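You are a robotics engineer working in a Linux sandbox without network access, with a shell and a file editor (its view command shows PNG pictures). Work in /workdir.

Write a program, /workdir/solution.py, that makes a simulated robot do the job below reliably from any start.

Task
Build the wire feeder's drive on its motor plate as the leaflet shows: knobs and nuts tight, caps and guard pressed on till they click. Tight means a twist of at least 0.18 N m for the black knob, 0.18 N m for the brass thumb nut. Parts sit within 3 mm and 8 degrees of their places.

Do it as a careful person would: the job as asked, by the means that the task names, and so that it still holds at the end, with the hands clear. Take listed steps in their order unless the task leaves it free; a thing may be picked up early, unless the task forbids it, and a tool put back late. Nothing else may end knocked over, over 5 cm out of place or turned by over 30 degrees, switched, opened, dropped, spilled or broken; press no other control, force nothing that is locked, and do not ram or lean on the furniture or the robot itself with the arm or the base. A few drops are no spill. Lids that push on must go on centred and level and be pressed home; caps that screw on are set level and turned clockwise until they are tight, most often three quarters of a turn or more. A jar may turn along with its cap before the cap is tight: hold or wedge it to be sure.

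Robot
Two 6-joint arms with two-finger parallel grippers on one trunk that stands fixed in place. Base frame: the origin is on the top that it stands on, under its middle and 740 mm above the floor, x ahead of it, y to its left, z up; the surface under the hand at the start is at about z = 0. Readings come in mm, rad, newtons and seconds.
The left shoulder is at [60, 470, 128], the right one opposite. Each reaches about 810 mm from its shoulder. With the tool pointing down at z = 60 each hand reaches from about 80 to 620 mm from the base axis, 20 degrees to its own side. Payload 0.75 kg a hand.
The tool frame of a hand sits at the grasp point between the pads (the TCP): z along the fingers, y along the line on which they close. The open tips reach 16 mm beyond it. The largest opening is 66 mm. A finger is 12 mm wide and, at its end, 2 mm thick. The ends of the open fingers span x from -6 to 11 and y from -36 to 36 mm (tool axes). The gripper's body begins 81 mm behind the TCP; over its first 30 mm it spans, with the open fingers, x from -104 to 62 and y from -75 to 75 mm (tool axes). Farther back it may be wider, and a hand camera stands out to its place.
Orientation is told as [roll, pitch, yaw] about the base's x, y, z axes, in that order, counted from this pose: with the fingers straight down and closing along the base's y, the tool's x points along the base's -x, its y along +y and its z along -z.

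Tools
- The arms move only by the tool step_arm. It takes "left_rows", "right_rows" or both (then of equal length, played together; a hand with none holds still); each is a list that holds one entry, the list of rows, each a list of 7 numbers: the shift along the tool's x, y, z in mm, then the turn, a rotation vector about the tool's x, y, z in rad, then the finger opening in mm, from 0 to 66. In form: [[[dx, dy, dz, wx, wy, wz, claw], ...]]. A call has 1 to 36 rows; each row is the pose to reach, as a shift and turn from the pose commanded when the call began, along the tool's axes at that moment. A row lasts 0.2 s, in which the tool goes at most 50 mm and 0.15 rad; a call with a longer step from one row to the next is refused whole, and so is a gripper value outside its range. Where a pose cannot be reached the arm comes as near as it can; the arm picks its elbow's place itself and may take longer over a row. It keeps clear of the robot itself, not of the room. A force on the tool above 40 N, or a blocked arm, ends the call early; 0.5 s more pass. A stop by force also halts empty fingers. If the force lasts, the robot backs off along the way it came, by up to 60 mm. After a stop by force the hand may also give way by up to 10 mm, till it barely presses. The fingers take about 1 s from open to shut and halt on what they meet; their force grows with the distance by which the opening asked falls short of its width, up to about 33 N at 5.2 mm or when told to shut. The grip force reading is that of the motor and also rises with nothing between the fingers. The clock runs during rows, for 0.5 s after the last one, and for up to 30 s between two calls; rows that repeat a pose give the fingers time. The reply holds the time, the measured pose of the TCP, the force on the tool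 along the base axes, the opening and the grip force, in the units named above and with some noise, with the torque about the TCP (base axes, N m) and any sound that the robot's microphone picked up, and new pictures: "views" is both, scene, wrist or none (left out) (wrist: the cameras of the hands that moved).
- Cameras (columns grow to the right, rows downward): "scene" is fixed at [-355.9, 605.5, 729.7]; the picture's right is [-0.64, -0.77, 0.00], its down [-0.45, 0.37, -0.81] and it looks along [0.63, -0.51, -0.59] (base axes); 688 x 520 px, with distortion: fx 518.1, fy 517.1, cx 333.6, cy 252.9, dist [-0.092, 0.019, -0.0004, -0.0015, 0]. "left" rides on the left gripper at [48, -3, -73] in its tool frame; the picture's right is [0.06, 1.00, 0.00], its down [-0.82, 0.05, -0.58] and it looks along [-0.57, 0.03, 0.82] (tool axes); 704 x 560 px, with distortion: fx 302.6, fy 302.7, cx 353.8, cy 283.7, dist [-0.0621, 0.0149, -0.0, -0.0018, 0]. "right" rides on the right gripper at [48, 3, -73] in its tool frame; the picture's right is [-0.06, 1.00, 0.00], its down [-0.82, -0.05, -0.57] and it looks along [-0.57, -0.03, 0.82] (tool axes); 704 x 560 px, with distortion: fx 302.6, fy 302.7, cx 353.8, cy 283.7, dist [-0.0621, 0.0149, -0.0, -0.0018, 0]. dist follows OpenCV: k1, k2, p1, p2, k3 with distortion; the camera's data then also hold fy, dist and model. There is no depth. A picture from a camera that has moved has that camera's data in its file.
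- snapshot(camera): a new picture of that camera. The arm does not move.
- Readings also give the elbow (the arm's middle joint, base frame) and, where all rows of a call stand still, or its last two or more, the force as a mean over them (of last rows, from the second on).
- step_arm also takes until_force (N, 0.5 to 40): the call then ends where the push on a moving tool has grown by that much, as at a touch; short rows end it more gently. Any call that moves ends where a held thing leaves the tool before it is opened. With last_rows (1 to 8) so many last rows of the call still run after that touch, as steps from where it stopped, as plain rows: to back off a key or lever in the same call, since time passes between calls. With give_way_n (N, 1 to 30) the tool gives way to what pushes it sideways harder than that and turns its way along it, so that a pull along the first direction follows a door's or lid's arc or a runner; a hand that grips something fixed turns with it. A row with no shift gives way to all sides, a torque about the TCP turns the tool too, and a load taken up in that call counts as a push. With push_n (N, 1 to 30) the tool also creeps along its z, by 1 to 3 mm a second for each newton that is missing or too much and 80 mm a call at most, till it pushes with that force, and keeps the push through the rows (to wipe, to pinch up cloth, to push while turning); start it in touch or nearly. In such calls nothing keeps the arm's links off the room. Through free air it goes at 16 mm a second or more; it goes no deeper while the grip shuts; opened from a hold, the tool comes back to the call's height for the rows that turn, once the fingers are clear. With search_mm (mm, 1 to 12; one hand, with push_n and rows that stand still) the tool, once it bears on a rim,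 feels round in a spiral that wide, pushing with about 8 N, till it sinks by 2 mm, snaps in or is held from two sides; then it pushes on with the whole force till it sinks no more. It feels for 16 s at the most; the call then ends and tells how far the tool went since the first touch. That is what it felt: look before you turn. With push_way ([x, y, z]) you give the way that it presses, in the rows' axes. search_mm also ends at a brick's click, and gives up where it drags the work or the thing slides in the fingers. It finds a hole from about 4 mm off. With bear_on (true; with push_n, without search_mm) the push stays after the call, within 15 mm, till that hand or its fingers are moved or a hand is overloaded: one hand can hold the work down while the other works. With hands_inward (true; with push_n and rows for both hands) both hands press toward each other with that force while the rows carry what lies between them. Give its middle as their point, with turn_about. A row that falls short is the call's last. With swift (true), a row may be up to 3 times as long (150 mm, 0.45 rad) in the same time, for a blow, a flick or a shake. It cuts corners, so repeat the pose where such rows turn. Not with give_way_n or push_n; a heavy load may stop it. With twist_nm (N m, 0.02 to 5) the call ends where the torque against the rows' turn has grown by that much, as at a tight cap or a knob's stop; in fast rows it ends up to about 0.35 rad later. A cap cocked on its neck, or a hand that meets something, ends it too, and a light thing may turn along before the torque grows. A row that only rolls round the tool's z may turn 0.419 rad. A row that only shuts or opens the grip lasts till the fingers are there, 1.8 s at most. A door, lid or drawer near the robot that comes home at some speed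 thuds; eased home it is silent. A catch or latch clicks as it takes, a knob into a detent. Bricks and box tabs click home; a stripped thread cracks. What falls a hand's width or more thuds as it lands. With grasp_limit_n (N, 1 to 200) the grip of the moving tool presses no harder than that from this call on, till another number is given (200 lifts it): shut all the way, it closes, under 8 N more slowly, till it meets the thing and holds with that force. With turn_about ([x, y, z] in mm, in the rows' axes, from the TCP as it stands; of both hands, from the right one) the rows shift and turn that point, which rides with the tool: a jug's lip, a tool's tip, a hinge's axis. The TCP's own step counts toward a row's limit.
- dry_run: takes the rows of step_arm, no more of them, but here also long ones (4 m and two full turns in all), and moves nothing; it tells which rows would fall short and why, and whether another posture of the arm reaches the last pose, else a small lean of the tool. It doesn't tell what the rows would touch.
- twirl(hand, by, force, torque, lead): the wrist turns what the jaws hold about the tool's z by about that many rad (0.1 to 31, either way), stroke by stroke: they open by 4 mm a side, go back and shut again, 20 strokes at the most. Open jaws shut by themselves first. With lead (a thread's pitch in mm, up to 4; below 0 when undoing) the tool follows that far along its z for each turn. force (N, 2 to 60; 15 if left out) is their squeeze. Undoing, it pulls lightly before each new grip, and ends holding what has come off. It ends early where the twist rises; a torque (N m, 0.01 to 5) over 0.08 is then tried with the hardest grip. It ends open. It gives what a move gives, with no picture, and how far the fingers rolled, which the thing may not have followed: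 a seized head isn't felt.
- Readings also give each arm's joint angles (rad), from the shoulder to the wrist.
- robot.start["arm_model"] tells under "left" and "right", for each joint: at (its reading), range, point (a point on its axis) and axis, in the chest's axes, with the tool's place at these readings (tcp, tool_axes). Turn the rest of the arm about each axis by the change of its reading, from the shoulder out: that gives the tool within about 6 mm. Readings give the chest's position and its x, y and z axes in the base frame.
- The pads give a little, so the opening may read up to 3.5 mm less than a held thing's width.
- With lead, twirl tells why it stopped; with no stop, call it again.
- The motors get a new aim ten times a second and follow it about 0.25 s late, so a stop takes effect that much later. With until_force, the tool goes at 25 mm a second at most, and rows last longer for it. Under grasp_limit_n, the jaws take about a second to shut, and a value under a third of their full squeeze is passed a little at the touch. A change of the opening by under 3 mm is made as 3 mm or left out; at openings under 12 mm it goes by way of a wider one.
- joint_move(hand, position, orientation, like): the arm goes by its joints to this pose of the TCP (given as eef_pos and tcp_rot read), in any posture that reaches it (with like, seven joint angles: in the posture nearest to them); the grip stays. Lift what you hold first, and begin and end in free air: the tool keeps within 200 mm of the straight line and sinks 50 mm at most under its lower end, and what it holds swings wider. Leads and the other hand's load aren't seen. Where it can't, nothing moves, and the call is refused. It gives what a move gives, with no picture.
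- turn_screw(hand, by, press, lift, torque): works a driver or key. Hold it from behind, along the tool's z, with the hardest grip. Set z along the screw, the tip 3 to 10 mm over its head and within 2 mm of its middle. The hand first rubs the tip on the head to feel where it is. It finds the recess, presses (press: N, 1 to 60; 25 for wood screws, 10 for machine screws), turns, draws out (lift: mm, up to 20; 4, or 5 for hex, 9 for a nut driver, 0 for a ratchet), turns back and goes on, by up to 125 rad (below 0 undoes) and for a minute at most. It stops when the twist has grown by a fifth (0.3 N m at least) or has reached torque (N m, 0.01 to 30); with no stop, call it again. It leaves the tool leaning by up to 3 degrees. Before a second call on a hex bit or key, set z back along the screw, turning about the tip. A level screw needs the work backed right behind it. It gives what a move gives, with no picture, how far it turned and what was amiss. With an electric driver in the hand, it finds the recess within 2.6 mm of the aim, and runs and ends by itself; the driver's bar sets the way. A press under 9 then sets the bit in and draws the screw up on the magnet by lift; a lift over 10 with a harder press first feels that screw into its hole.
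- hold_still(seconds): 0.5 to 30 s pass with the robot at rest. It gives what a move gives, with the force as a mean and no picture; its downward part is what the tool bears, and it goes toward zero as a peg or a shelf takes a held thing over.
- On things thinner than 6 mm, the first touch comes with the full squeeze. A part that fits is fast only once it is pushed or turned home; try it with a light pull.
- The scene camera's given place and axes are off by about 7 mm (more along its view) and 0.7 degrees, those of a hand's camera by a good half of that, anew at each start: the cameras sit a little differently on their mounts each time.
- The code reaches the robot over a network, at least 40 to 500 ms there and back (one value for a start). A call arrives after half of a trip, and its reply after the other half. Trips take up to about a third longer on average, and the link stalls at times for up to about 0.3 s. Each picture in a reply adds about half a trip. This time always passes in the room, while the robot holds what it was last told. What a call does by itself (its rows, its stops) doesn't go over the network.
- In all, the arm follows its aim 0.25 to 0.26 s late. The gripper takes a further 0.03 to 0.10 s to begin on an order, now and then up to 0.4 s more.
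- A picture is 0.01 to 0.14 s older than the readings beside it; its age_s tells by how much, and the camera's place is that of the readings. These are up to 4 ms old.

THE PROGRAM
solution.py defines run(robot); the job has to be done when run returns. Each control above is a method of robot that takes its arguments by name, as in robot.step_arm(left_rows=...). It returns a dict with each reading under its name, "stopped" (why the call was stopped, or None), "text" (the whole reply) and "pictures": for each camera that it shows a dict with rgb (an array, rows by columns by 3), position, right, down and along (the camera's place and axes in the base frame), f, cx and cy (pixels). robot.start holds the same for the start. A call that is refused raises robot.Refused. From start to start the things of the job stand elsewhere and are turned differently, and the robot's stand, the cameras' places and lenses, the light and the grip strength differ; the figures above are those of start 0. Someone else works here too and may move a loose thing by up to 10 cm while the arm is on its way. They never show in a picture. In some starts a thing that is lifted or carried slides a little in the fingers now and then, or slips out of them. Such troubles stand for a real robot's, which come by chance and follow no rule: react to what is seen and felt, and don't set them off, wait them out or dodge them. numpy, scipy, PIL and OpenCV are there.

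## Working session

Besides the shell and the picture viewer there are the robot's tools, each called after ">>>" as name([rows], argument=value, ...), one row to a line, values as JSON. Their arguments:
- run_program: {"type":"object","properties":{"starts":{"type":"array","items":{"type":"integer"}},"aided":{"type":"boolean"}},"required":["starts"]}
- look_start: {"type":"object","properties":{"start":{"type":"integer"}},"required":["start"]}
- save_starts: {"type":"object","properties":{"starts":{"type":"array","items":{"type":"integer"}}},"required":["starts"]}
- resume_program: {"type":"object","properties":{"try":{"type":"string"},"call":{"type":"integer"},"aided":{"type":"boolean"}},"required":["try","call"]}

Start 0 reads:
t: 0.0
left_eef_pos: [322.5, 316.0, 317.0]
left_tcp_rot: [0.009, 0.013, 0.0]
left_contact_force: [0.2, 0.2, -0.4]
left_moment: [0.0, 0.01, 0.03]
left_width: 66.0
left_grip_force: 0.1
left_joint angles: [0.531, -0.134, 0.0, 1.424, 0.0, 1.868, 0.531]
left_elbow: [75.9, 460.0, 433.1]
right_eef_pos: [395.3, -469.6, 203.1]
right_tcp_rot: [0.0, 0.014, 0.0]
right_contact_force: [-0.2, 0.3, 0.8]
right_moment: [0.01, 0.0, 0.01]
right_width: 66.0
right_grip_force: 0.1
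right_joint angles: [0.002, -0.066, 0.0, 1.731, 0.0, 1.492, 0.0]
right_elbow: [100.1, -469.9, 431.0]
chest position: [-0.1, 0.1, 128.1]
chest axes: [[1.0, 0.0, 0.0], [0.0, 1.0, 0.0], [0.0, 0.0, 1.0]]
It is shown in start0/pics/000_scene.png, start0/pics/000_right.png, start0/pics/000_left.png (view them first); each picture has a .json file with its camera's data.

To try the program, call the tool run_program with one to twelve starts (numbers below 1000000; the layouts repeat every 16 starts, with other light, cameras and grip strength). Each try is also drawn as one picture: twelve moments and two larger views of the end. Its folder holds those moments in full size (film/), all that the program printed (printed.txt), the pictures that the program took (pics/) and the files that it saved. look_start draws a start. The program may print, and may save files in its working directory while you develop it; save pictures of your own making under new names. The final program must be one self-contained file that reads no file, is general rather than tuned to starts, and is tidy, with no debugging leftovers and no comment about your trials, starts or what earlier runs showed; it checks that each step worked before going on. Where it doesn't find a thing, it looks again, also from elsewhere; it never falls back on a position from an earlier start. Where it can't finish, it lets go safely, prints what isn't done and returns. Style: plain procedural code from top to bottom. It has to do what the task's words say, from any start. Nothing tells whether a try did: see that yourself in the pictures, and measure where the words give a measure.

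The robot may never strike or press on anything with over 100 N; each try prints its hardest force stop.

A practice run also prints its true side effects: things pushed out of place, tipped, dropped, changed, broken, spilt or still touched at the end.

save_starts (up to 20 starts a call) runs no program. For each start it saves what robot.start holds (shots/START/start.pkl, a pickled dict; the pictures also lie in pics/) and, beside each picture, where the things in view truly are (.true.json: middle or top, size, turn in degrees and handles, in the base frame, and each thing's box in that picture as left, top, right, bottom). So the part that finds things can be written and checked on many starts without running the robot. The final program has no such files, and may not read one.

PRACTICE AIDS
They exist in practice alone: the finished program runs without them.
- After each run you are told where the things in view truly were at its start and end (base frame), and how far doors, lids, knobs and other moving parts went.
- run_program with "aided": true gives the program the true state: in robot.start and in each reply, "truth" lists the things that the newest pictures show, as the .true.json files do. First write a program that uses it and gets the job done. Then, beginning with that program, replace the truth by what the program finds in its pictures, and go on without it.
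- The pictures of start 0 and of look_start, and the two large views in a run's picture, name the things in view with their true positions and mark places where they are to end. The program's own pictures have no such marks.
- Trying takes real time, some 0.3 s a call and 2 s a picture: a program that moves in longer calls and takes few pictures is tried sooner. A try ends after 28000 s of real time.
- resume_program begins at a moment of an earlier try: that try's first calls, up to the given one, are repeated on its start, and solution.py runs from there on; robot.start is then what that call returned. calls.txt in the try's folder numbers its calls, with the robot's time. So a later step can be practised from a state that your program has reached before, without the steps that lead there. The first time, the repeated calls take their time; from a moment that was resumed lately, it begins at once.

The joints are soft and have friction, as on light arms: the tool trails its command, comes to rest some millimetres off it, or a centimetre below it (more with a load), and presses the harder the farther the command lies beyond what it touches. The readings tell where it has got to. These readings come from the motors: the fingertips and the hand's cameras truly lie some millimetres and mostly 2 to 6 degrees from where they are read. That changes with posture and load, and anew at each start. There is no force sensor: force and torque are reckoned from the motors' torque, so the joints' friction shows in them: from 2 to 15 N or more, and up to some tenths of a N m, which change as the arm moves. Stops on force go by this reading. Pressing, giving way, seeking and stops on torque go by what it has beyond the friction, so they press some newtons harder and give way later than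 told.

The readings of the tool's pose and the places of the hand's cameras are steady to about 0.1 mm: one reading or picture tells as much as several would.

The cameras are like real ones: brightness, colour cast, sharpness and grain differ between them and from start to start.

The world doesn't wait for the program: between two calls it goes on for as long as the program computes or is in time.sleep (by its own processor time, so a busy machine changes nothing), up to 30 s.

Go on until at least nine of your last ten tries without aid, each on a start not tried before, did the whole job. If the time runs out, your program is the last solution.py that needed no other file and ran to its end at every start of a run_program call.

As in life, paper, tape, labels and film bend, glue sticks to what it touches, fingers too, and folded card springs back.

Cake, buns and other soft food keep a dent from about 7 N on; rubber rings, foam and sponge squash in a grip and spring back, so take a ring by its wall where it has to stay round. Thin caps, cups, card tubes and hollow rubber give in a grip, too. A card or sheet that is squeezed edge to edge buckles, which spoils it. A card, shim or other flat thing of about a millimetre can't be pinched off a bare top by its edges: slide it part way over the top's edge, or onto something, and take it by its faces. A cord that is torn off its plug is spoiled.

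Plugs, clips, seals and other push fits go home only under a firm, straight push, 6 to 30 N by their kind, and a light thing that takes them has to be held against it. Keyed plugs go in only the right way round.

```bash
cd /workdir; ls -laR . | head -60; cat start0/pics/*.json; nproc; free -g; python3 -c "import cv2, scipy, numpy; print(cv2.__version__, scipy.__version__, numpy.__version__)"; pip list 2>/dev/null | head -80
```

```text
.:
total 16
drwxr-xr-x  4 agent agent 4096 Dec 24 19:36 .
drwxr-xr-x 22 root  root  4096 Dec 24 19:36 ..
drwxr-xr-x  2 agent agent 4096 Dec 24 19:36 pics
drwxr-xr-x  3 agent agent 4096 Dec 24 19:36 start0

./pics:
total 8
drwxr-xr-x 2 agent agent 4096 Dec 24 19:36 .
drwxr-xr-x 4 agent agent 4096 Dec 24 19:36 ..

./start0:
total 12
drwxr-xr-x 3 agent agent 4096 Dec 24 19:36 .
drwxr-xr-x 4 agent agent 4096 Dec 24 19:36 ..
drwxr-xr-x 2 agent agent 4096 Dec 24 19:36 pics

./start0/pics:
total 1324
drwxr-xr-x 2 agent agent   4096 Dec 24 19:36 .
drwxr-xr-x 3 agent agent   4096 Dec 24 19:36 ..
-rw-r--r-- 1 agent agent    271 Jan  1  1970 000_left.json
-rw-r--r-- 1 agent agent 417215 Jan  1  1970 000_left.png
-rw-r--r-- 1 agent agent    275 Jan  1  1970 000_right.json
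-rw-r--r-- 1 agent agent 390487 Jan  1  1970 000_right.png
-rw-r--r-- 1 agent agent    275 Jan  1  1970 000_scene.json
-rw-r--r-- 1 agent agent 522891 Jan  1  1970 000_scene.png
{"position": [275.4, 313.0, 390.7], "right": [-0.0604, 0.9981, 0.008], "down": [0.8242, 0.0452, 0.5646], "along": [0.5632, 0.0407, -0.8253], "f": 302.6, "cx": 353.8, "cy": 283.7, "fy": 302.7, "dist": [-0.0621, 0.0149, -0.0, -0.0018, 0], "model": "radial", "age_s": 0.037}{"position": [349.7, -467.1, 276.7], "right": [0.0585, 0.9983, -0.0016], "down": [0.8259, -0.0475, 0.5618], "along": [0.5608, -0.0342, -0.8273], "f": 302.6, "cx": 353.8, "cy": 283.7, "fy": 302.7, "dist": [-0.0621, 0.0149, -0.0, -0.0018, 0], "model": "radial", "age_s": 0.043}{"position": [-355.9, 605.5, 729.7], "right": [-0.6352, -0.7723, 0.0], "down": [-0.4536, 0.3731, -0.8093], "along": [0.6251, -0.5141, -0.5874], "f": 518.1, "cx": 333.6, "cy": 252.9, "fy": 517.1, "dist": [-0.092, 0.019, -0.0004, -0.0015, 0], "model": "radial", "age_s": 0.045}2
               total        used        free      shared  buff/cache   available
Mem:               3           0           3           0           0           3
Swap:              0           0           0
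4.12.0 1.16.1 2.3.5
```

View /workdir/start0/pics/000_scene.png

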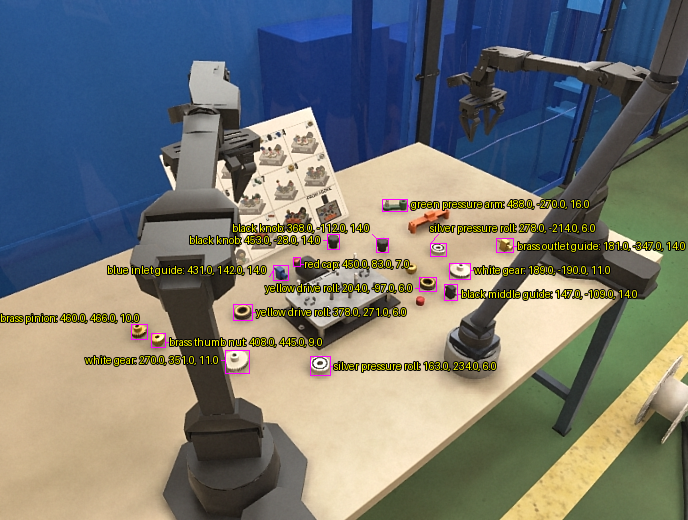

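View /workdir/start0/pics/000_right.png

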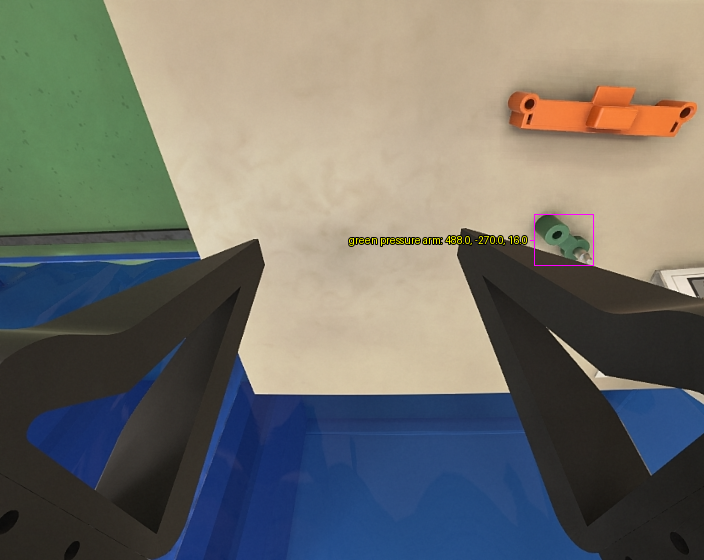

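View /workdir/start0/pics/000_left.png

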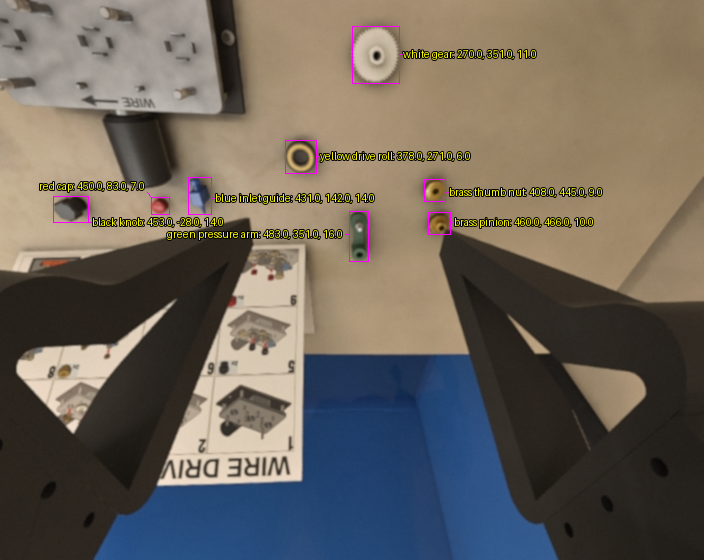

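>>> save_starts(starts=[0,1,2,3,4,5,6,7,8,9,10,11,12,13,14,15])

```text
shots/0: start.pkl, pics/000_scene.true.json, pics/000_right.true.json, pics/000_left.true.json
shots/1: start.pkl, pics/000_scene.true.json, pics/000_right.true.json, pics/000_left.true.json
shots/2: start.pkl, pics/000_scene.true.json, pics/000_right.true.json, pics/000_left.true.json
shots/3: start.pkl, pics/000_scene.true.json, pics/000_right.true.json, pics/000_left.true.json
shots/4: start.pkl, pics/000_scene.true.json, pics/000_right.true.json, pics/000_left.true.json
shots/5: start.pkl, pics/000_scene.true.json, pics/000_right.true.json, pics/000_left.true.json
shots/6: start.pkl, pics/000_scene.true.json, pics/000_right.true.json, pics/000_left.true.json
shots/7: start.pkl, pics/000_scene.true.json, pics/000_right.true.json, pics/000_left.true.json
shots/8: start.pkl, pics/000_scene.true.json, pics/000_right.true.json, pics/000_left.true.json
shots/9: start.pkl, pics/000_scene.true.json, pics/000_right.true.json, pics/000_left.true.json
shots/10: start.pkl, pics/000_scene.true.json, pics/000_right.true.json, pics/000_left.true.json
shots/11: start.pkl, pics/000_scene.true.json, pics/000_right.true.json, pics/000_left.true.json
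shots/12: start.pkl, pics/000_scene.true.json, pics/000_right.true.json, pics/000_left.true.json
shots/13: start.pkl, pics/000_scene.true.json, pics/000_right.true.json, pics/000_left.true.json
shots/14: start.pkl, pics/000_scene.true.json, pics/000_right.true.json, pics/000_left.true.json
shots/15: start.pkl, pics/000_scene.true.json, pics/000_right.true.json, pics/000_left.true.json
```

```bash
cd /workdir; ls -la shots/0 shots/0/pics; for c in scene left right; do echo $c; cat shots/0/pics/000_$c.true.json; echo; done; python3 -c "
import pickle
d=pickle.load(open('shots/0/start.pkl','rb'))
for k,v in d.items():
    if k=='pictures':
        for c,p in v.items(): print(c,{a:(b if a!='rgb' else b.shape) for a,b in p.items()})
    else: print(k,v)
"; python3 -c "import sys; print(sys.version)"; python3 -c "import matplotlib; print(matplotlib.__version__)"; python3 -c "import sklearn"; python3 -c "import torch"; python3 -c "import numba"; which gcc g++ cc
```

```text
shots/0:
total 3376
drwxr-xr-x  3 agent agent    4096 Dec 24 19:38 .
drwxr-xr-x 18 agent agent    4096 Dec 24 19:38 ..
drwxr-xr-x  2 agent agent    4096 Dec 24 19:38 pics
-rw-r--r--  1 agent agent 3443638 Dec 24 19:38 start.pkl

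shots/0/pics:
total 1380
drwxr-xr-x 2 agent agent   4096 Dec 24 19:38 .
drwxr-xr-x 3 agent agent   4096 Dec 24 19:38 ..
-rw-r--r-- 1 agent agent    271 Jan  1  1970 000_left.json
-rw-r--r-- 1 agent agent 424841 Jan  1  1970 000_left.png
-rw-r--r-- 1 agent agent   2494 Jan  1  1970 000_left.true.json
-rw-r--r-- 1 agent agent    275 Jan  1  1970 000_right.json
-rw-r--r-- 1 agent agent 421927 Jan  1  1970 000_right.png
-rw-r--r-- 1 agent agent   2295 Jan  1  1970 000_right.true.json
-rw-r--r-- 1 agent agent    275 Jan  1  1970 000_scene.json
-rw-r--r-- 1 agent agent 527679 Jan  1  1970 000_scene.png
-rw-r--r-- 1 agent agent   2701 Jan  1  1970 000_scene.true.json
scene
{"time_s": 0.0, "things": [{"name": "brass pinion", "centre": [460.0, 466.0, 10.0], "size": [27.0, 27.0, 20.0], "yaw": 3.0, "tilt": 0, "foot_top_z": [0.0, 20.0], "box": [131, 324, 147, 339]}, {"name": "blue inlet guide", "centre": [431.0, 142.0, 14.0], "size": [46.0, 14.0, 28.0], "yaw": 4.0, "tilt": 0, "foot_top_z": [0.0, 28.0], "box": [273, 265, 288, 280]}, {"name": "black middle guide", "centre": [147.0, -109.0, 14.0], "size": [36.0, 14.0, 28.0], "yaw": 175.0, "tilt": 0, "foot_top_z": [0.0, 28.0], "box": [444, 284, 457, 300]}, {"name": "brass outlet guide", "centre": [181.0, -347.0, 14.0], "size": [46.0, 14.0, 28.0], "yaw": -5.0, "tilt": 0, "foot_top_z": [0.0, 28.0], "box": [496, 238, 513, 252]}, {"name": "white gear", "centre": [270.0, 351.0, 11.0], "size": [45.0, 45.0, 22.0], "yaw": -32.0, "tilt": 0, "foot_top_z": [0.0, 22.0], "box": [225, 350, 249, 373]}, {"name": "yellow drive roll", "centre": [378.0, 271.0, 6.0], "size": [37.0, 37.0, 12.0], "yaw": 135.0, "tilt": 0, "foot_top_z": [0.0, 12.0], "box": [233, 304, 252, 320]}, {"name": "green pressure arm", "centre": [483.0, 351.0, 16.0], "size": [68.0, 24.0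, 31.0], "yaw": -175.0, "tilt": 0, "foot_top_z": [0.0, 31.0]}, {"name": "silver pressure roll", "centre": [163.0, 234.0, 6.0], "size": [37.0, 37.0, 12.0], "yaw": 1.0, "tilt": 0, "foot_top_z": [0.0, 12.0], "box": [310, 356, 330, 375]}, {"name": "white gear", "centre": [189.0, -190.0, 11.0], "size": [45.0, 45.0, 22.0], "yaw": -33.0, "tilt": 0, "foot_top_z": [0.0, 22.0], "box": [449, 263, 470, 279]}, {"name": "yellow drive roll", "centre": [204.0, -97.0, 6.0], "size": [37.0, 37.0, 12.0], "yaw": 17.0, "tilt": 0, "foot_top_z": [0.0, 12.0], "box": [419, 277, 436, 291]}, {"name": "green pressure arm", "centre": [488.0, -270.0, 16.0], "size": [68.0, 24.0, 31.0], "yaw": 56.0, "tilt": 0, "foot_top_z": [0.0, 31.0], "box": [382, 199, 407, 211]}, {"name": "silver pressure roll", "centre": [278.0, -214.0, 6.0], "size": [37.0, 37.0, 12.0], "yaw": -61.0, "tilt": 0, "foot_top_z": [0.0, 12.0], "box": [430, 243, 446, 256]}, {"name": "black knob", "centre": [453.0, -28.0, 14.0], "size": [28.0, 28.0, 28.0], "yaw": 66.0, "tilt": 0, "foot_top_z": [0.0, 28.0], "box": [327, 234, 339, 249]}, {"name": "red cap", "centre": [450.0, 83.0, 7.0], "size": [18.0, 18.0, 14.0], "yaw": 43.0, "tilt": 0, "foot_top_z": [0.0, 14.0], "box": [293, 257, 300, 266]}, {"name": "brass thumb nut", "centre": [408.0, 445.0, 9.0], "size": [26.0, 26.0, 18.0], "yaw": 134.0, "tilt": 0, "foot_top_z": [0.0, 18.0], "box": [151, 333, 165, 347]}, {"name": "black knob", "centre": [368.0, -112.0, 14.0], "size": [28.0, 28.0, 28.0], "yaw": 6.0, "tilt": 0, "foot_top_z": [0.0, 28.0], "box": [376, 238, 388, 252]}]}
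left
{"time_s": 0.0, "things": [{"name": "brass pinion", "centre": [460.0, 466.0, 10.0], "size": [27.0, 27.0, 20.0], "yaw": 3.0, "tilt": 0, "foot_top_z": [0.0, 20.0], "box": [428, 212, 450, 234]}, {"name": "blue inlet guide", "centre": [431.0, 142.0, 14.0], "size": [46.0, 14.0, 28.0], "yaw": 4.0, "tilt": 0, "foot_top_z": [0.0, 28.0], "box": [188, 177, 211, 214]}, {"name": "black middle guide", "centre": [147.0, -109.0, 14.0], "size": [36.0, 14.0, 28.0], "yaw": 175.0, "tilt": 0, "foot_top_z": [0.0, 28.0]}, {"name": "brass outlet guide", "centre": [181.0, -347.0, 14.0], "size": [46.0, 14.0, 28.0], "yaw": -5.0, "tilt": 0, "foot_top_z": [0.0, 28.0]}, {"name": "white gear", "centre": [270.0, 351.0, 11.0], "size": [45.0, 45.0, 22.0], "yaw": -32.0, "tilt": 0, "foot_top_z": [0.0, 22.0], "box": [352, 26, 399, 83]}, {"name": "yellow drive roll", "centre": [378.0, 271.0, 6.0], "size": [37.0, 37.0, 12.0], "yaw": 135.0, "tilt": 0, "foot_top_z": [0.0, 12.0], "box": [285, 140, 316, 173]}, {"name": "green pressure arm", "centre": [483.0, 351.0, 16.0], "size": [68.0, 24.0, 31.0], "yaw": -175.0, "tilt": 0, "foot_top_z": [0.0, 31.0], "box": [349, 211, 368, 261]}, {"name": "silver pressure roll", "centre": [163.0, 234.0, 6.0], "size": [37.0, 37.0, 12.0], "yaw": 1.0, "tilt": 0, "foot_top_z": [0.0, 12.0]}, {"name": "white gear", "centre": [189.0, -190.0, 11.0], "size": [45.0, 45.0, 22.0], "yaw": -33.0, "tilt": 0, "foot_top_z": [0.0, 22.0]}, {"name": "yellow drive roll", "centre": [204.0, -97.0, 6.0], "size": [37.0, 37.0, 12.0], "yaw": 17.0, "tilt": 0, "foot_top_z": [0.0, 12.0]}, {"name": "green pressure arm", "centre": [488.0, -270.0, 16.0], "size": [68.0, 24.0, 31.0], "yaw": 56.0, "tilt": 0, "foot_top_z": [0.0, 31.0]}, {"name": "silver pressure roll", "centre": [278.0, -214.0, 6.0], "size":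 [37.0, 37.0, 12.0], "yaw": -61.0, "tilt": 0, "foot_top_z": [0.0, 12.0]}, {"name": "black knob", "centre": [453.0, -28.0, 14.0], "size": [28.0, 28.0, 28.0], "yaw": 66.0, "tilt": 0, "foot_top_z": [0.0, 28.0], "box": [53, 196, 88, 222]}, {"name": "red cap", "centre": [450.0, 83.0, 7.0], "size": [18.0, 18.0, 14.0], "yaw": 43.0, "tilt": 0, "foot_top_z": [0.0, 14.0], "box": [151, 197, 169, 214]}, {"name": "brass thumb nut", "centre": [408.0, 445.0, 9.0], "size": [26.0, 26.0, 18.0], "yaw": 134.0, "tilt": 0, "foot_top_z": [0.0, 18.0], "box": [424, 179, 445, 201]}, {"name": "black knob", "centre": [368.0, -112.0, 14.0], "size": [28.0, 28.0, 28.0], "yaw": 6.0, "tilt": 0, "foot_top_z": [0.0, 28.0]}]}
right
{"time_s": 0.0, "things": [{"name": "brass pinion", "centre": [460.0, 466.0, 10.0], "size": [27.0, 27.0, 20.0], "yaw": 3.0, "tilt": 0, "foot_top_z": [0.0, 20.0]}, {"name": "blue inlet guide", "centre": [431.0, 142.0, 14.0], "size": [46.0, 14.0, 28.0], "yaw": 4.0, "tilt": 0, "foot_top_z": [0.0, 28.0]}, {"name": "black middle guide", "centre": [147.0, -109.0, 14.0], "size": [36.0, 14.0, 28.0], "yaw": 175.0, "tilt": 0, "foot_top_z": [0.0, 28.0]}, {"name": "brass outlet guide", "centre": [181.0, -347.0, 14.0], "size": [46.0, 14.0, 28.0], "yaw": -5.0, "tilt": 0, "foot_top_z": [0.0, 28.0]}, {"name": "white gear", "centre": [270.0, 351.0, 11.0], "size": [45.0, 45.0, 22.0], "yaw": -32.0, "tilt": 0, "foot_top_z": [0.0, 22.0]}, {"name": "yellow drive roll", "centre": [378.0, 271.0, 6.0], "size": [37.0, 37.0, 12.0], "yaw": 135.0, "tilt": 0, "foot_top_z": [0.0, 12.0]}, {"name": "green pressure arm", "centre": [483.0, 351.0, 16.0], "size": [68.0, 24.0, 31.0], "yaw": -175.0, "tilt": 0, "foot_top_z": [0.0, 31.0]}, {"name": "silver pressure roll", "centre": [163.0, 234.0, 6.0], "size": [37.0, 37.0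, 12.0], "yaw": 1.0, "tilt": 0, "foot_top_z": [0.0, 12.0]}, {"name": "white gear", "centre": [189.0, -190.0, 11.0], "size": [45.0, 45.0, 22.0], "yaw": -33.0, "tilt": 0, "foot_top_z": [0.0, 22.0]}, {"name": "yellow drive roll", "centre": [204.0, -97.0, 6.0], "size": [37.0, 37.0, 12.0], "yaw": 17.0, "tilt": 0, "foot_top_z": [0.0, 12.0]}, {"name": "green pressure arm", "centre": [488.0, -270.0, 16.0], "size": [68.0, 24.0, 31.0], "yaw": 56.0, "tilt": 0, "foot_top_z": [0.0, 31.0], "box": [534, 214, 593, 265]}, {"name": "silver pressure roll", "centre": [278.0, -214.0, 6.0], "size": [37.0, 37.0, 12.0], "yaw": -61.0, "tilt": 0, "foot_top_z": [0.0, 12.0]}, {"name": "black knob", "centre": [453.0, -28.0, 14.0], "size": [28.0, 28.0, 28.0], "yaw": 66.0, "tilt": 0, "foot_top_z": [0.0, 28.0]}, {"name": "red cap", "centre": [450.0, 83.0, 7.0], "size": [18.0, 18.0, 14.0], "yaw": 43.0, "tilt": 0, "foot_top_z": [0.0, 14.0]}, {"name": "brass thumb nut", "centre": [408.0, 445.0, 9.0], "size": [26.0, 26.0, 18.0], "yaw": 134.0, "tilt": 0, "foot_top_z": [0.0, 18.0]}, {"name": "black knob", "centre": [368.0, -112.0, 14.0], "size": [28.0, 28.0, 28.0], "yaw": 6.0, "tilt": 0, "foot_top_z": [0.0, 28.0]}]}
stopped None
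text t: 0.0
left_eef_pos: [322.5, 316.0, 317.0]
left_tcp_rot: [0.009, 0.013, 0.0]
left_contact_force: [0.2, 0.2, -0.4]
left_moment: [0.0, 0.01, 0.03]
left_width: 66.0
left_grip_force: 0.1
left_joint angles: [0.531, -0.134, 0.0, 1.424, 0.0, 1.868, 0.531]
left_elbow: [75.9, 460.0, 433.1]
right_eef_pos: [395.3, -469.6, 203.1]
right_tcp_rot: [0.0, 0.014, 0.0]
right_contact_force: [-0.2, 0.3, 0.8]
right_moment: [0.01, 0.0, 0.01]
right_width: 66.0
right_grip_force: 0.1
right_joint angles: [0.002, -0.066, 0.0, 1.731, 0.0, 1.492, 0.0]
right_elbow: [100.1, -469.9, 431.0]
chest position: [-0.1, 0.1, 128.1]
chest axes: [[1.0, 0.0, 0.0], [0.0, 1.0, 0.0], [0.0, 0.0, 1.0]]
t 0.0
left_eef_pos [322.5, 316.0, 317.0]
left_tcp_rot [0.009, 0.013, 0.0]
left_contact_force [0.2, 0.2, -0.4]
left_moment [0.0, 0.01, 0.03]
left_width 66.0
left_grip_force 0.1
left_joint angles [0.531, -0.134, 0.0, 1.424, 0.0, 1.868, 0.531]
left_elbow [75.9, 460.0, 433.1]
right_eef_pos [395.3, -469.6, 203.1]
right_tcp_rot [0.0, 0.014, 0.0]
right_contact_force [-0.2, 0.3, 0.8]
right_moment [0.01, 0.0, 0.01]
right_width 66.0
right_grip_force 0.1
right_joint angles [0.002, -0.066, 0.0, 1.731, 0.0, 1.492, 0.0]
right_elbow [100.1, -469.9, 431.0]
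chest position [-0.1, 0.1, 128.1]
chest axes [[1.0, 0.0, 0.0], [0.0, 1.0, 0.0], [0.0, 0.0, 1.0]]
scene {'position': array([-355.9,  605.5,  729.7]), 'right': array([-0.6352, -0.7723,  0.    ]), 'down': array([-0.4536,  0.3731, -0.8093]), 'along': array([ 0.6251, -0.5141, -0.5874]), 'f': 518.1, 'cx': 333.6, 'cy': 252.9, 'fy': 517.1, 'dist': array([-0.092 ,  0.019 , -0.0004, -0.0015,  0.    ]), 'model': 'radial', 'age_s': 0.045, 'rgb': (520, 688, 3)}
right {'position': array([ 349.7, -467.1,  276.7]), 'right': array([ 0.0585,  0.9983, -0.0016]), 'down': array([ 0.8259, -0.0475,  0.5618]), 'along': array([ 0.5608, -0.0342, -0.8273]), 'f': 302.6, 'cx': 353.8, 'cy': 283.7, 'fy': 302.7, 'dist': array([-0.0621,  0.0149, -0.    , -0.0018,  0.    ]), 'model': 'radial', 'age_s': 0.043, 'rgb': (560, 704, 3)}
left {'position': array([275.4, 313. , 390.7]), 'right': array([-0.0604,  0.9981,  0.008 ]), 'down': array([0.8242, 0.0452, 0.5646]), 'along': array([ 0.5632,  0.0407, -0.8253]), 'f': 302.6, 'cx': 353.8, 'cy': 283.7, 'fy': 302.7, 'dist': array([-0.0621,  0.0149, -0.    , -0.0018,  0.    ]), 'model': 'radial', 'age_s': 0.037, 'rgb': (560, 704, 3)}
arm_model {'left': {'at': [0.53145, -0.13439, 0.0, 1.42401, -0.0007, 1.8668, 0.52988], 'range': [[-3.05433, 3.05433], [-1.81514, 1.22173], [0.0, 0.0], [0.03491, 3.10669], [-3.05433, 3.05433], [-1.8326, 2.19911], [-3.05433, 3.05433]], 'point': [[60.0, 470.0, -48.0], [60.0, 470.0, 0.0], [60.0, 470.0, 0.0], [76.2, 460.5, 305.3], [241.9, 363.1, 360.8], [324.7, 314.4, 388.6], [323.4, 315.3, 283.8]], 'axis': [[0.0, 0.0, -1.0], [0.5067, 0.8621, 0.0], [0.0, 0.0, 0.0], [0.5067, 0.8621, 0.0], [-0.8282, 0.4868, -0.2775], [0.5066, 0.8622, 0.0006], [0.0124, -0.0081, 0.9999]], 'slides': [False, False, False, False, False, False, False], 'tcp': [322.3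, 316.0, 188.8], 'tool_axes': [[-0.9999, 0.0004, 0.0116], [0.0005, 1.0, 0.0081], [-0.0116, 0.0081, -0.9999]]}, 'right': {'at': [0.0014, -0.06562, 0.0, 1.73137, 0.00017, 1.49156, 0.0007], 'range': [[-3.05433, 3.05433], [-1.81514, 1.22173], [0.0, 0.0], [0.03491, 3.10669], [-3.05433, 3.05433], [-1.8326, 2.19911], [-3.05433, 3.05433]], 'point': [[60.0, -470.0, -48.0], [60.0, -470.0, 0.0], [60.0, -470.0, 0.0], [99.8, -469.9, 303.3], [298.9, -469.7, 284.3], [398.4, -469.5, 274.9], [396.8, -469.5, 170.1]], 'axis': [[0.0, 0.0, 1.0], [-0.0014, 1.0, 0.0], [0.0, 0.0, 0.0], [-0.0014, 1.0, 0.0], [0.9955, 0.0014, -0.0948], [-0.0014, 1.0, 0.0001], [-0.0156, 0.0001, -0.9999]], 'slides': [False, False, False, False, False, False, False], 'tcp': [395.4, -469.5, 75.1], 'tool_axes': [[-0.9999, 0.0, 0.0148], [0.0, 1.0, 0.0001], [-0.0148, 0.0001, -0.9999]]}}
3.13.15 (main, Aug  5 2026, 12:25:43) [GCC 15.3.0]Traceback (most recent call last):
  File "<string>", line 1, in <module>
    import matplotlib; print(matplotlib.__version__)
    ^^^^^^^^^^^^^^^^^
ModuleNotFoundError: No module named 'matplotlib'
Traceback (most recent call last):
  File "<string>", line 1, in <module>
    import sklearn
ModuleNotFoundError: No module named 'sklearn'
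Traceback (most recent call last):
  File "<string>", line 1, in <module>
    import torch
ModuleNotFoundError: No module named 'torch'
Traceback (most recent call last):
  File "<string>", line 1, in <module>
    import numba
ModuleNotFoundError: No module named 'numba'
which: no gcc in (/usr/local/sbin:/usr/local/bin:/usr/sbin:/usr/bin:/sbin:/bin)
which: no g++ in (/usr/local/sbin:/usr/local/bin:/usr/sbin:/usr/bin:/sbin:/bin)
which: no cc in (/usr/local/sbin:/usr/local/bin:/usr/sbin:/usr/bin:/sbin:/bin)
```

>>> look_start(start=1)

```text
t: 0.0
left_eef_pos: [299.5, 187.3, 246.9]
left_tcp_rot: [0.012, 0.009, -0.003]
left_contact_force: [0.4, 0.5, 0.2]
left_moment: [0.02, -0.02, 0.0]
left_width: 66.0
left_grip_force: 0.0
left_joint angles: [0.867, 0.049, 0.0, 1.449, 0.0, 1.66, 0.864]
left_elbow: [108.0, 413.1, 425.2]
right_eef_pos: [340.5, -92.5, 245.9]
right_tcp_rot: [-0.014, 0.01, 0.004]
right_contact_force: [0.7, -0.3, 0.1]
right_moment: [-0.03, -0.01, 0.02]
right_width: 66.0
right_grip_force: 0.0
right_joint angles: [0.932, 0.443, 0.0, 0.885, 0.0, 1.831, 0.927]
right_elbow: [168.9, -324.0, 373.1]
chest position: [0.1, 0.1, 128.0]
chest axes: [[1.0, -0.0002, 0.0], [0.0002, 1.0, 0.0], [0.0, 0.0, 1.0]]
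pictures: runs/002_start1/pics/000_scene.png, runs/002_start1/pics/000_right.png, runs/002_start1/pics/000_left.png
```

View /workdir/runs/002_start1/pics/000_scene.png

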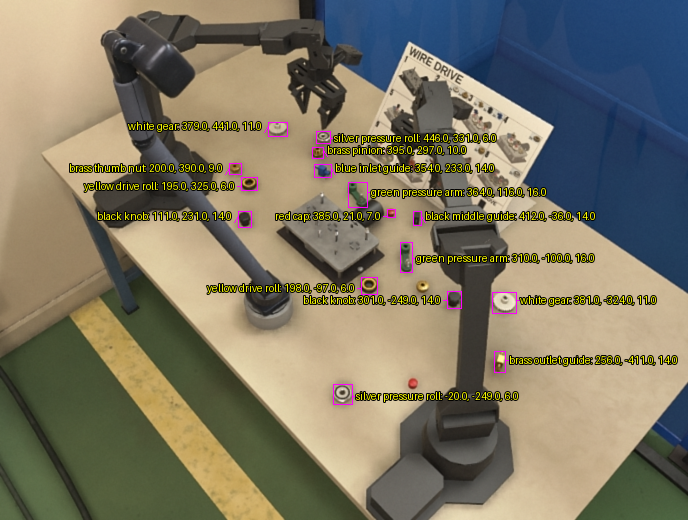

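View /workdir/runs/002_start1/pics/000_right.png

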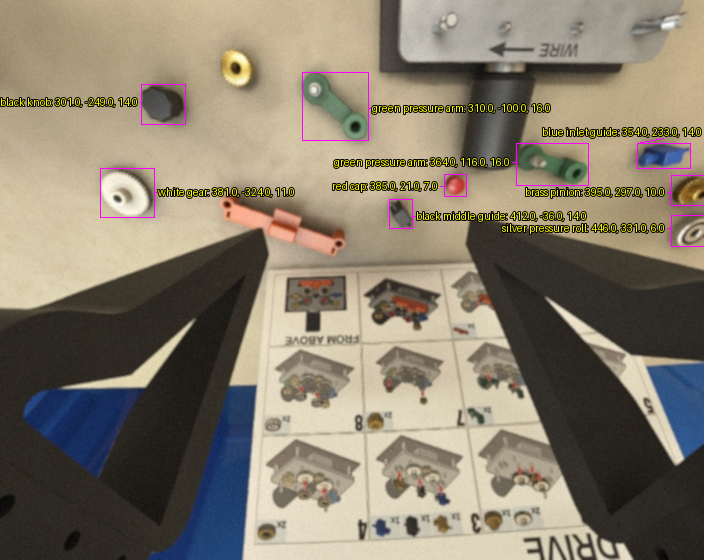

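View /workdir/runs/002_start1/pics/000_left.png

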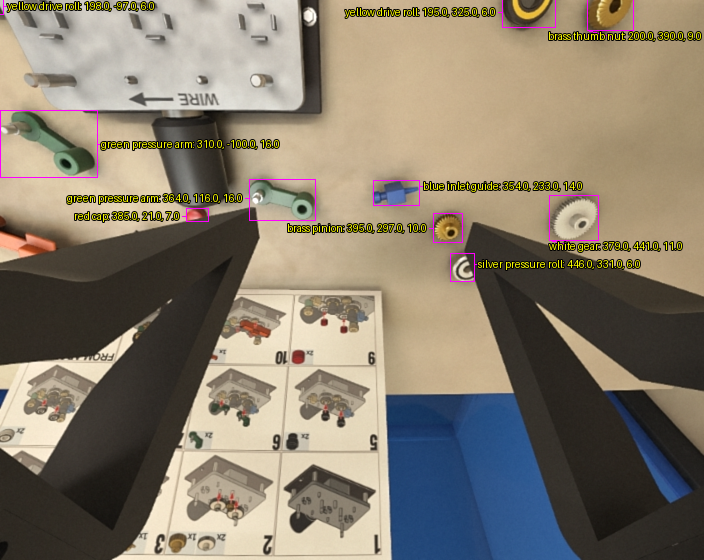

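```bash
cd /workdir; python3 -c "
import json,pickle
for s in range(16):
    d=json.load(open(f'shots/{s}/pics/000_scene.true.json'))
    st=pickle.load(open(f'shots/{s}/start.pkl','rb'))
    print('START',s, st['left_eef_pos'], st['right_eef_pos'], st['pictures']['scene']['position'], st['chest position'])
    print('   ', '; '.join(f\"{t['name']} {int(t['centre'][0])},{int(t['centre'][1])},{int(t['centre'][2])} y{int(t['yaw'])}\" + (f' T{t[\"tilt\"]}' if t['tilt'] else '') for t in d['things']))
"
python3 -c "
from PIL import Image
im=Image.new('RGB',(688*3,520*2))
for k,(a) in enumerate([range(0,6),range(6,12),range(12,16)]):
    im=Image.new('RGB',(688*3,520*2))
    for i,s in enumerate(a):
        im.paste(Image.open(f'/workdir/shots/{s}/pics/000_scene.png'),((i%3)*688,(i//3)*520))
    im.save(f'/workdir/pics/scenes{k}.png')
"
```

```text
START 0 [322.5, 316.0, 317.0] [395.3, -469.6, 203.1] [-355.9  605.5  729.7] [-0.1, 0.1, 128.1]
    brass pinion 460,466,10 y3; blue inlet guide 431,142,14 y4; black middle guide 147,-109,14 y175; brass outlet guide 181,-347,14 y-5; white gear 270,351,11 y-32; yellow drive roll 378,271,6 y135; green pressure arm 483,351,16 y-175; silver pressure roll 163,234,6 y1; white gear 189,-190,11 y-33; yellow drive roll 204,-97,6 y17; green pressure arm 488,-270,16 y56; silver pressure roll 278,-214,6 y-61; black knob 453,-28,14 y66; red cap 450,83,7 y43; brass thumb nut 408,445,9 y134; black knob 368,-112,14 y6
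START 1 [299.5, 187.3, 246.9] [340.5, -92.5, 245.9] [-411.6 -665.7 1146.8] [0.1, 0.1, 128.0]
    brass pinion 395,297,10 y-177; blue inlet guide 354,233,14 y104; black middle guide 412,-36,14 y-141; brass outlet guide 256,-411,14 y27; white gear 379,441,11 y53; yellow drive roll 195,325,6 y-139; green pressure arm 310,-100,16 y-132; silver pressure roll 446,331,6 y84; white gear 381,-324,11 y62; yellow drive roll 198,-97,6 y-149; green pressure arm 364,116,16 y-105; silver pressure roll -20,-249,6 y-6; black knob 111,231,14 y25; red cap 385,21,7 y-172; brass thumb nut 200,390,9 y8; black knob 301,-249,14 y-159
START 2 [322.1, 144.0, 246.2] [319.1, -150.2, 246.5] [-220.6 -760.4 1265.3] [-0.1, -0.1, 128.0]
    brass pinion 99,285,10 y-57; blue inlet guide 360,262,14 y98; black middle guide 433,-440,14 y-135; brass outlet guide 403,-167,14 y-155; white gear 251,71,11 y134; yellow drive roll 260,141,6 y-82; green pressure arm 466,-92,16 y38; silver pressure roll 406,130,6 y93; white gear 221,-490,11 y77; yellow drive roll 130,-78,6 y-129; green pressure arm 163,-329,16 y-133; silver pressure roll 401,-294,6 y-105; black knob 500,150,14 y179; red cap 353,35,7 y71; brass thumb nut 253,206,9 y161; black knob 151,-188,14 y-62
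START 3 [348.2, 230.9, 247.0] [342.8, -86.0, 245.7] [-268.1  499.8  737.9] [0.0, -0.1, 127.9]
    brass pinion 410,355,10 y70; blue inlet guide 117,197,14 y52; black middle guide 435,-315,14 y75; brass outlet guide 235,-358,14 y-37; white gear 258,246,11 y159; yellow drive roll 407,-9,6 y-130; green pressure arm 398,-100,16 y-114; silver pressure roll 309,67,6 y-155; white gear 377,-345,11 y-91; yellow drive roll 361,-443,6 y-33; green pressure arm 228,-430,16 y-135; silver pressure roll 81,-149,6 y-151; black knob 426,164,14 y-61; red cap 108,249,7 y-145; brass thumb nut 324,1,9 y-116; black knob 225,-229,14 y-125
START 4 [356.0, 314.9, 247.7] [277.7, -77.6, 276.5] [ 53.3 586.9 960.1] [0.1, 0.2, 127.9]
    brass pinion 231,380,10 y95; blue inlet guide 56,162,14 y-178; black middle guide 459,-104,14 y153; brass outlet guide 454,77,14 y132; white gear 520,352,11 y-119; yellow drive roll 465,219,6 y-139; green pressure arm 293,279,16 y145; silver pressure roll 385,366,6 y96; white gear 57,-105,11 y-113; yellow drive roll 505,-295,6 y105; green pressure arm 150,-275,16 y42; silver pressure roll 443,-399,6 y-22; black knob 288,193,14 y70; red cap 227,156,7 y-112; brass thumb nut 105,216,9 y-82; black knob 487,-222,14 y-39
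START 5 [331.6, 120.0, 266.7] [315.5, -157.4, 246.2] [  94.7 -196.8 1109.6] [0.1, 0.1, 127.9]
    brass pinion 297,55,10 y81; blue inlet guide 367,325,14 y133; black middle guide 160,-336,14 y-136; brass outlet guide 121,-22,14 y-98; white gear 326,226,11 y178; yellow drive roll 230,236,6 y-54; green pressure arm 51,161,16 y-85; silver pressure roll 365,159,6 y142; white gear 480,-192,11 y153; yellow drive roll 353,-487,6 y107; green pressure arm 255,-552,16 y-114; silver pressure roll 142,-253,6 y-83; black knob 477,48,14 y16; red cap 357,87,7 y-61; brass thumb nut 588,190,9 y127; black knob 386,-37,14 y-13
START 6 [339.3, 244.1, 246.5] [286.4, -34.6, 245.5] [-159.   732.7 1171.2] [-0.1, 0.2, 127.9]
    brass pinion 361,199,10 y-115; blue inlet guide 477,221,14 y11; black middle guide 143,-148,14 y-131; brass outlet guide 523,-168,14 y-79; white gear 483,335,11 y-115; yellow drive roll 171,-60,6 y143; green pressure arm 454,155,16 y-157; silver pressure roll 386,363,6 y-31; white gear 218,-361,11 y132; yellow drive roll 459,-171,6 y-113; green pressure arm 544,-253,16 y-83; silver pressure roll 351,-134,6 y77; black knob 317,356,14 y141; red cap 317,423,7 y-93; brass thumb nut 99,349,9 y97; black knob 66,-222,14 y-143
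START 7 [340.4, 92.5, 245.7] [349.0, -229.3, 247.2] [-232.4 -541.3  811.2] [0.2, -0.1, 128.2]
    brass pinion 180,294,10 y16; blue inlet guide 388,181,14 y170; black middle guide 224,-145,14 y105; brass outlet guide 267,-306,14 y104; white gear 475,17,11 y89; yellow drive roll 320,283,6 y-66; green pressure arm 437,100,16 y-98; silver pressure roll 471,174,6 y67; white gear 114,-343,11 y-135; yellow drive roll 390,-369,6 y-94; green pressure arm 471,-297,16 y-53; silver pressure roll 405,-80,6 y148; black knob 166,158,14 y138; red cap 510,-122,7 y103; brass thumb nut 370,54,9 y168; black knob 98,-140,14 y-153
START 8 [323.9, 361.7, 305.0] [395.4, -470.5, 203.3] [-272.7 -670.1  643.2] [0.1, -0.2, 127.8]
    brass pinion 415,358,10 y76; blue inlet guide 492,313,14 y-129; black middle guide 458,-39,14 y46; white gear 397,250,11 y123; yellow drive roll 250,252,6 y74; green pressure arm 348,334,16 y-33; silver pressure roll 99,352,6 y-27; white gear 131,-301,11 y75; yellow drive roll 147,3,6 y-31; green pressure arm 296,-128,16 y-93; silver pressure roll 368,13,6 y46; black knob 272,375,14 y-172; red cap 441,177,7 y48; brass thumb nut 326,224,9 y125; black knob 218,-208,14 y-179; red cap 366,-48,7 y-160
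START 9 [332.7, 252.9, 247.4] [346.2, -71.8, 245.5] [ 18.6 460.1 959.4] [0.2, 0.2, 128.0]
    brass pinion 206,281,10 y69; blue inlet guide 40,75,14 y177; black middle guide 331,-520,14 y6; brass outlet guide 203,-309,14 y119; white gear 389,346,11 y99; yellow drive roll 365,9,6 y56; green pressure arm 347,90,16 y-61; silver pressure roll 436,-49,6 y31; white gear 135,-144,11 y72; yellow drive roll 214,-453,6 y-154; green pressure arm 465,-137,16 y35; silver pressure roll 319,-379,6 y-63; black knob 510,194,14 y-180; red cap 198,125,7 y112; brass thumb nut 237,210,9 y-115; black knob 405,-206,14 y-12
START 10 [257.8, 329.9, 341.7] [395.8, -469.8, 203.4] [-175.2 -627.   834.4] [0.1, 0.0, 128.2]
    brass pinion 274,281,10 y34; blue inlet guide 382,256,14 y-51; black middle guide 212,-173,14 y-177; brass outlet guide 332,-63,14 y-82; white gear 331,355,11 y-21; yellow drive roll 390,511,6 y63; green pressure arm 75,97,16 y62; silver pressure roll 428,162,6 y21; white gear 143,-68,11 y96; yellow drive roll 487,69,6 y35; green pressure arm 474,-210,16 y90; black knob 321,422,14 y121; red cap 398,418,7 y-124; brass thumb nut 210,309,9 y175; black knob 263,-89,14 y15; red cap 440,-59,7 y60
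START 11 [282.6, 371.5, 283.2] [395.6, -471.1, 203.5] [ -34.  -603.2  881.9] [0.1, 0.1, 128.1]
    brass pinion 277,297,10 y-17; blue inlet guide 306,524,14 y127; brass outlet guide 441,-262,14 y81; white gear 213,440,11 y53; yellow drive roll 445,117,6 y144; green pressure arm 492,391,16 y-11; silver pressure roll 436,181,6 y-75; white gear 385,7,11 y-166; yellow drive roll 361,-234,6 y-63; green pressure arm 259,-107,16 y113; silver pressure roll 192,-71,6 y3; black knob 360,310,14 y-180; red cap 353,461,7 y2; brass thumb nut 136,218,9 y31; black knob 98,-150,14 y-103; red cap 486,253,7 y62
START 12 [320.7, 146.6, 246.6] [328.0, -129.9, 246.0] [-183.3 -698.8 1263.5] [0.0, 0.2, 128.2]
    brass pinion 373,122,10 y-159; blue inlet guide 441,109,14 y63; black middle guide 133,-214,14 y-117; brass outlet guide 270,-451,14 y78; white gear 175,357,11 y-75; yellow drive roll 304,108,6 y146; green pressure arm 368,230,16 y98; silver pressure roll 61,114,6 y107; white gear 336,-214,11 y73; yellow drive roll 311,-334,6 y24; green pressure arm 411,-24,16 y123; silver pressure roll 219,-355,6 y114; black knob 196,234,14 y-178; red cap 436,388,7 y128; brass thumb nut 369,41,9 y-79; black knob 199,-278,14 y-86
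START 13 [304.2, 179.1, 247.1] [349.0, -52.3, 245.0] [-373.5 -796.7 1180.6] [0.2, -0.1, 128.0]
    brass pinion 241,102,10 y-159; blue inlet guide 316,359,14 y19; black middle guide 290,-151,14 y-173; brass outlet guide 238,-516,14 y-162; white gear 79,107,11 y49; yellow drive roll 354,136,6 y68; green pressure arm 145,326,16 y27; silver pressure roll 195,192,6 y84; white gear 367,-4,11 y-125; yellow drive roll 78,-339,6 y-146; green pressure arm 451,-431,16 y111; silver pressure roll 176,-304,6 y101; black knob 291,185,14 y-108; red cap 0,255,7 y-17; brass thumb nut 254,329,9 y-61; black knob 205,-436,14 y-158
START 14 [307.9, 283.5, 318.6] [286.9, -32.1, 244.9] [-191.7  820.  1200.5] [0.1, 0.1, 128.0]
    brass pinion 383,219,10 y-63; blue inlet guide 461,470,14 y16; black middle guide 485,88,14 y-81; brass outlet guide 231,-79,14 y-139; white gear 443,206,11 y6; yellow drive roll 349,286,6 y57; green pressure arm 238,418,16 y160; silver pressure roll 339,377,6 y4; white gear 96,-70,11 y145; yellow drive roll 319,-114,6 y16; green pressure arm 486,-164,16 y12; silver pressure roll 329,-347,6 y-145; red cap 360,490,7 y-27; brass thumb nut 255,317,9 y-149; black knob 118,-205,14 y-71; red cap 269,-273,7 y-5
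START 15 [300.9, 470.6, 325.0] [305.4, -285.0, 344.6] [-206.1  601.8  948.2] [-0.2, 0.0, 128.0]
    brass pinion 367,163,10 y12; blue inlet guide 96,158,14 y124; black middle guide 323,-381,14 y80; brass outlet guide 78,-321,14 y-178; white gear 75,-119,11 y11; yellow drive roll 90,-54,6 y11; green pressure arm 407,-142,16 y125; silver pressure roll 392,63,6 y65; white gear 448,-430,11 y131; yellow drive roll 286,-282,6 y140; green pressure arm 341,-306,16 y94; silver pressure roll 181,-457,6 y-59; black knob 277,64,14 y126; red cap 267,166,7 y-52; black knob 334,-176,14 y16; red cap 226,-337,7 y175
```

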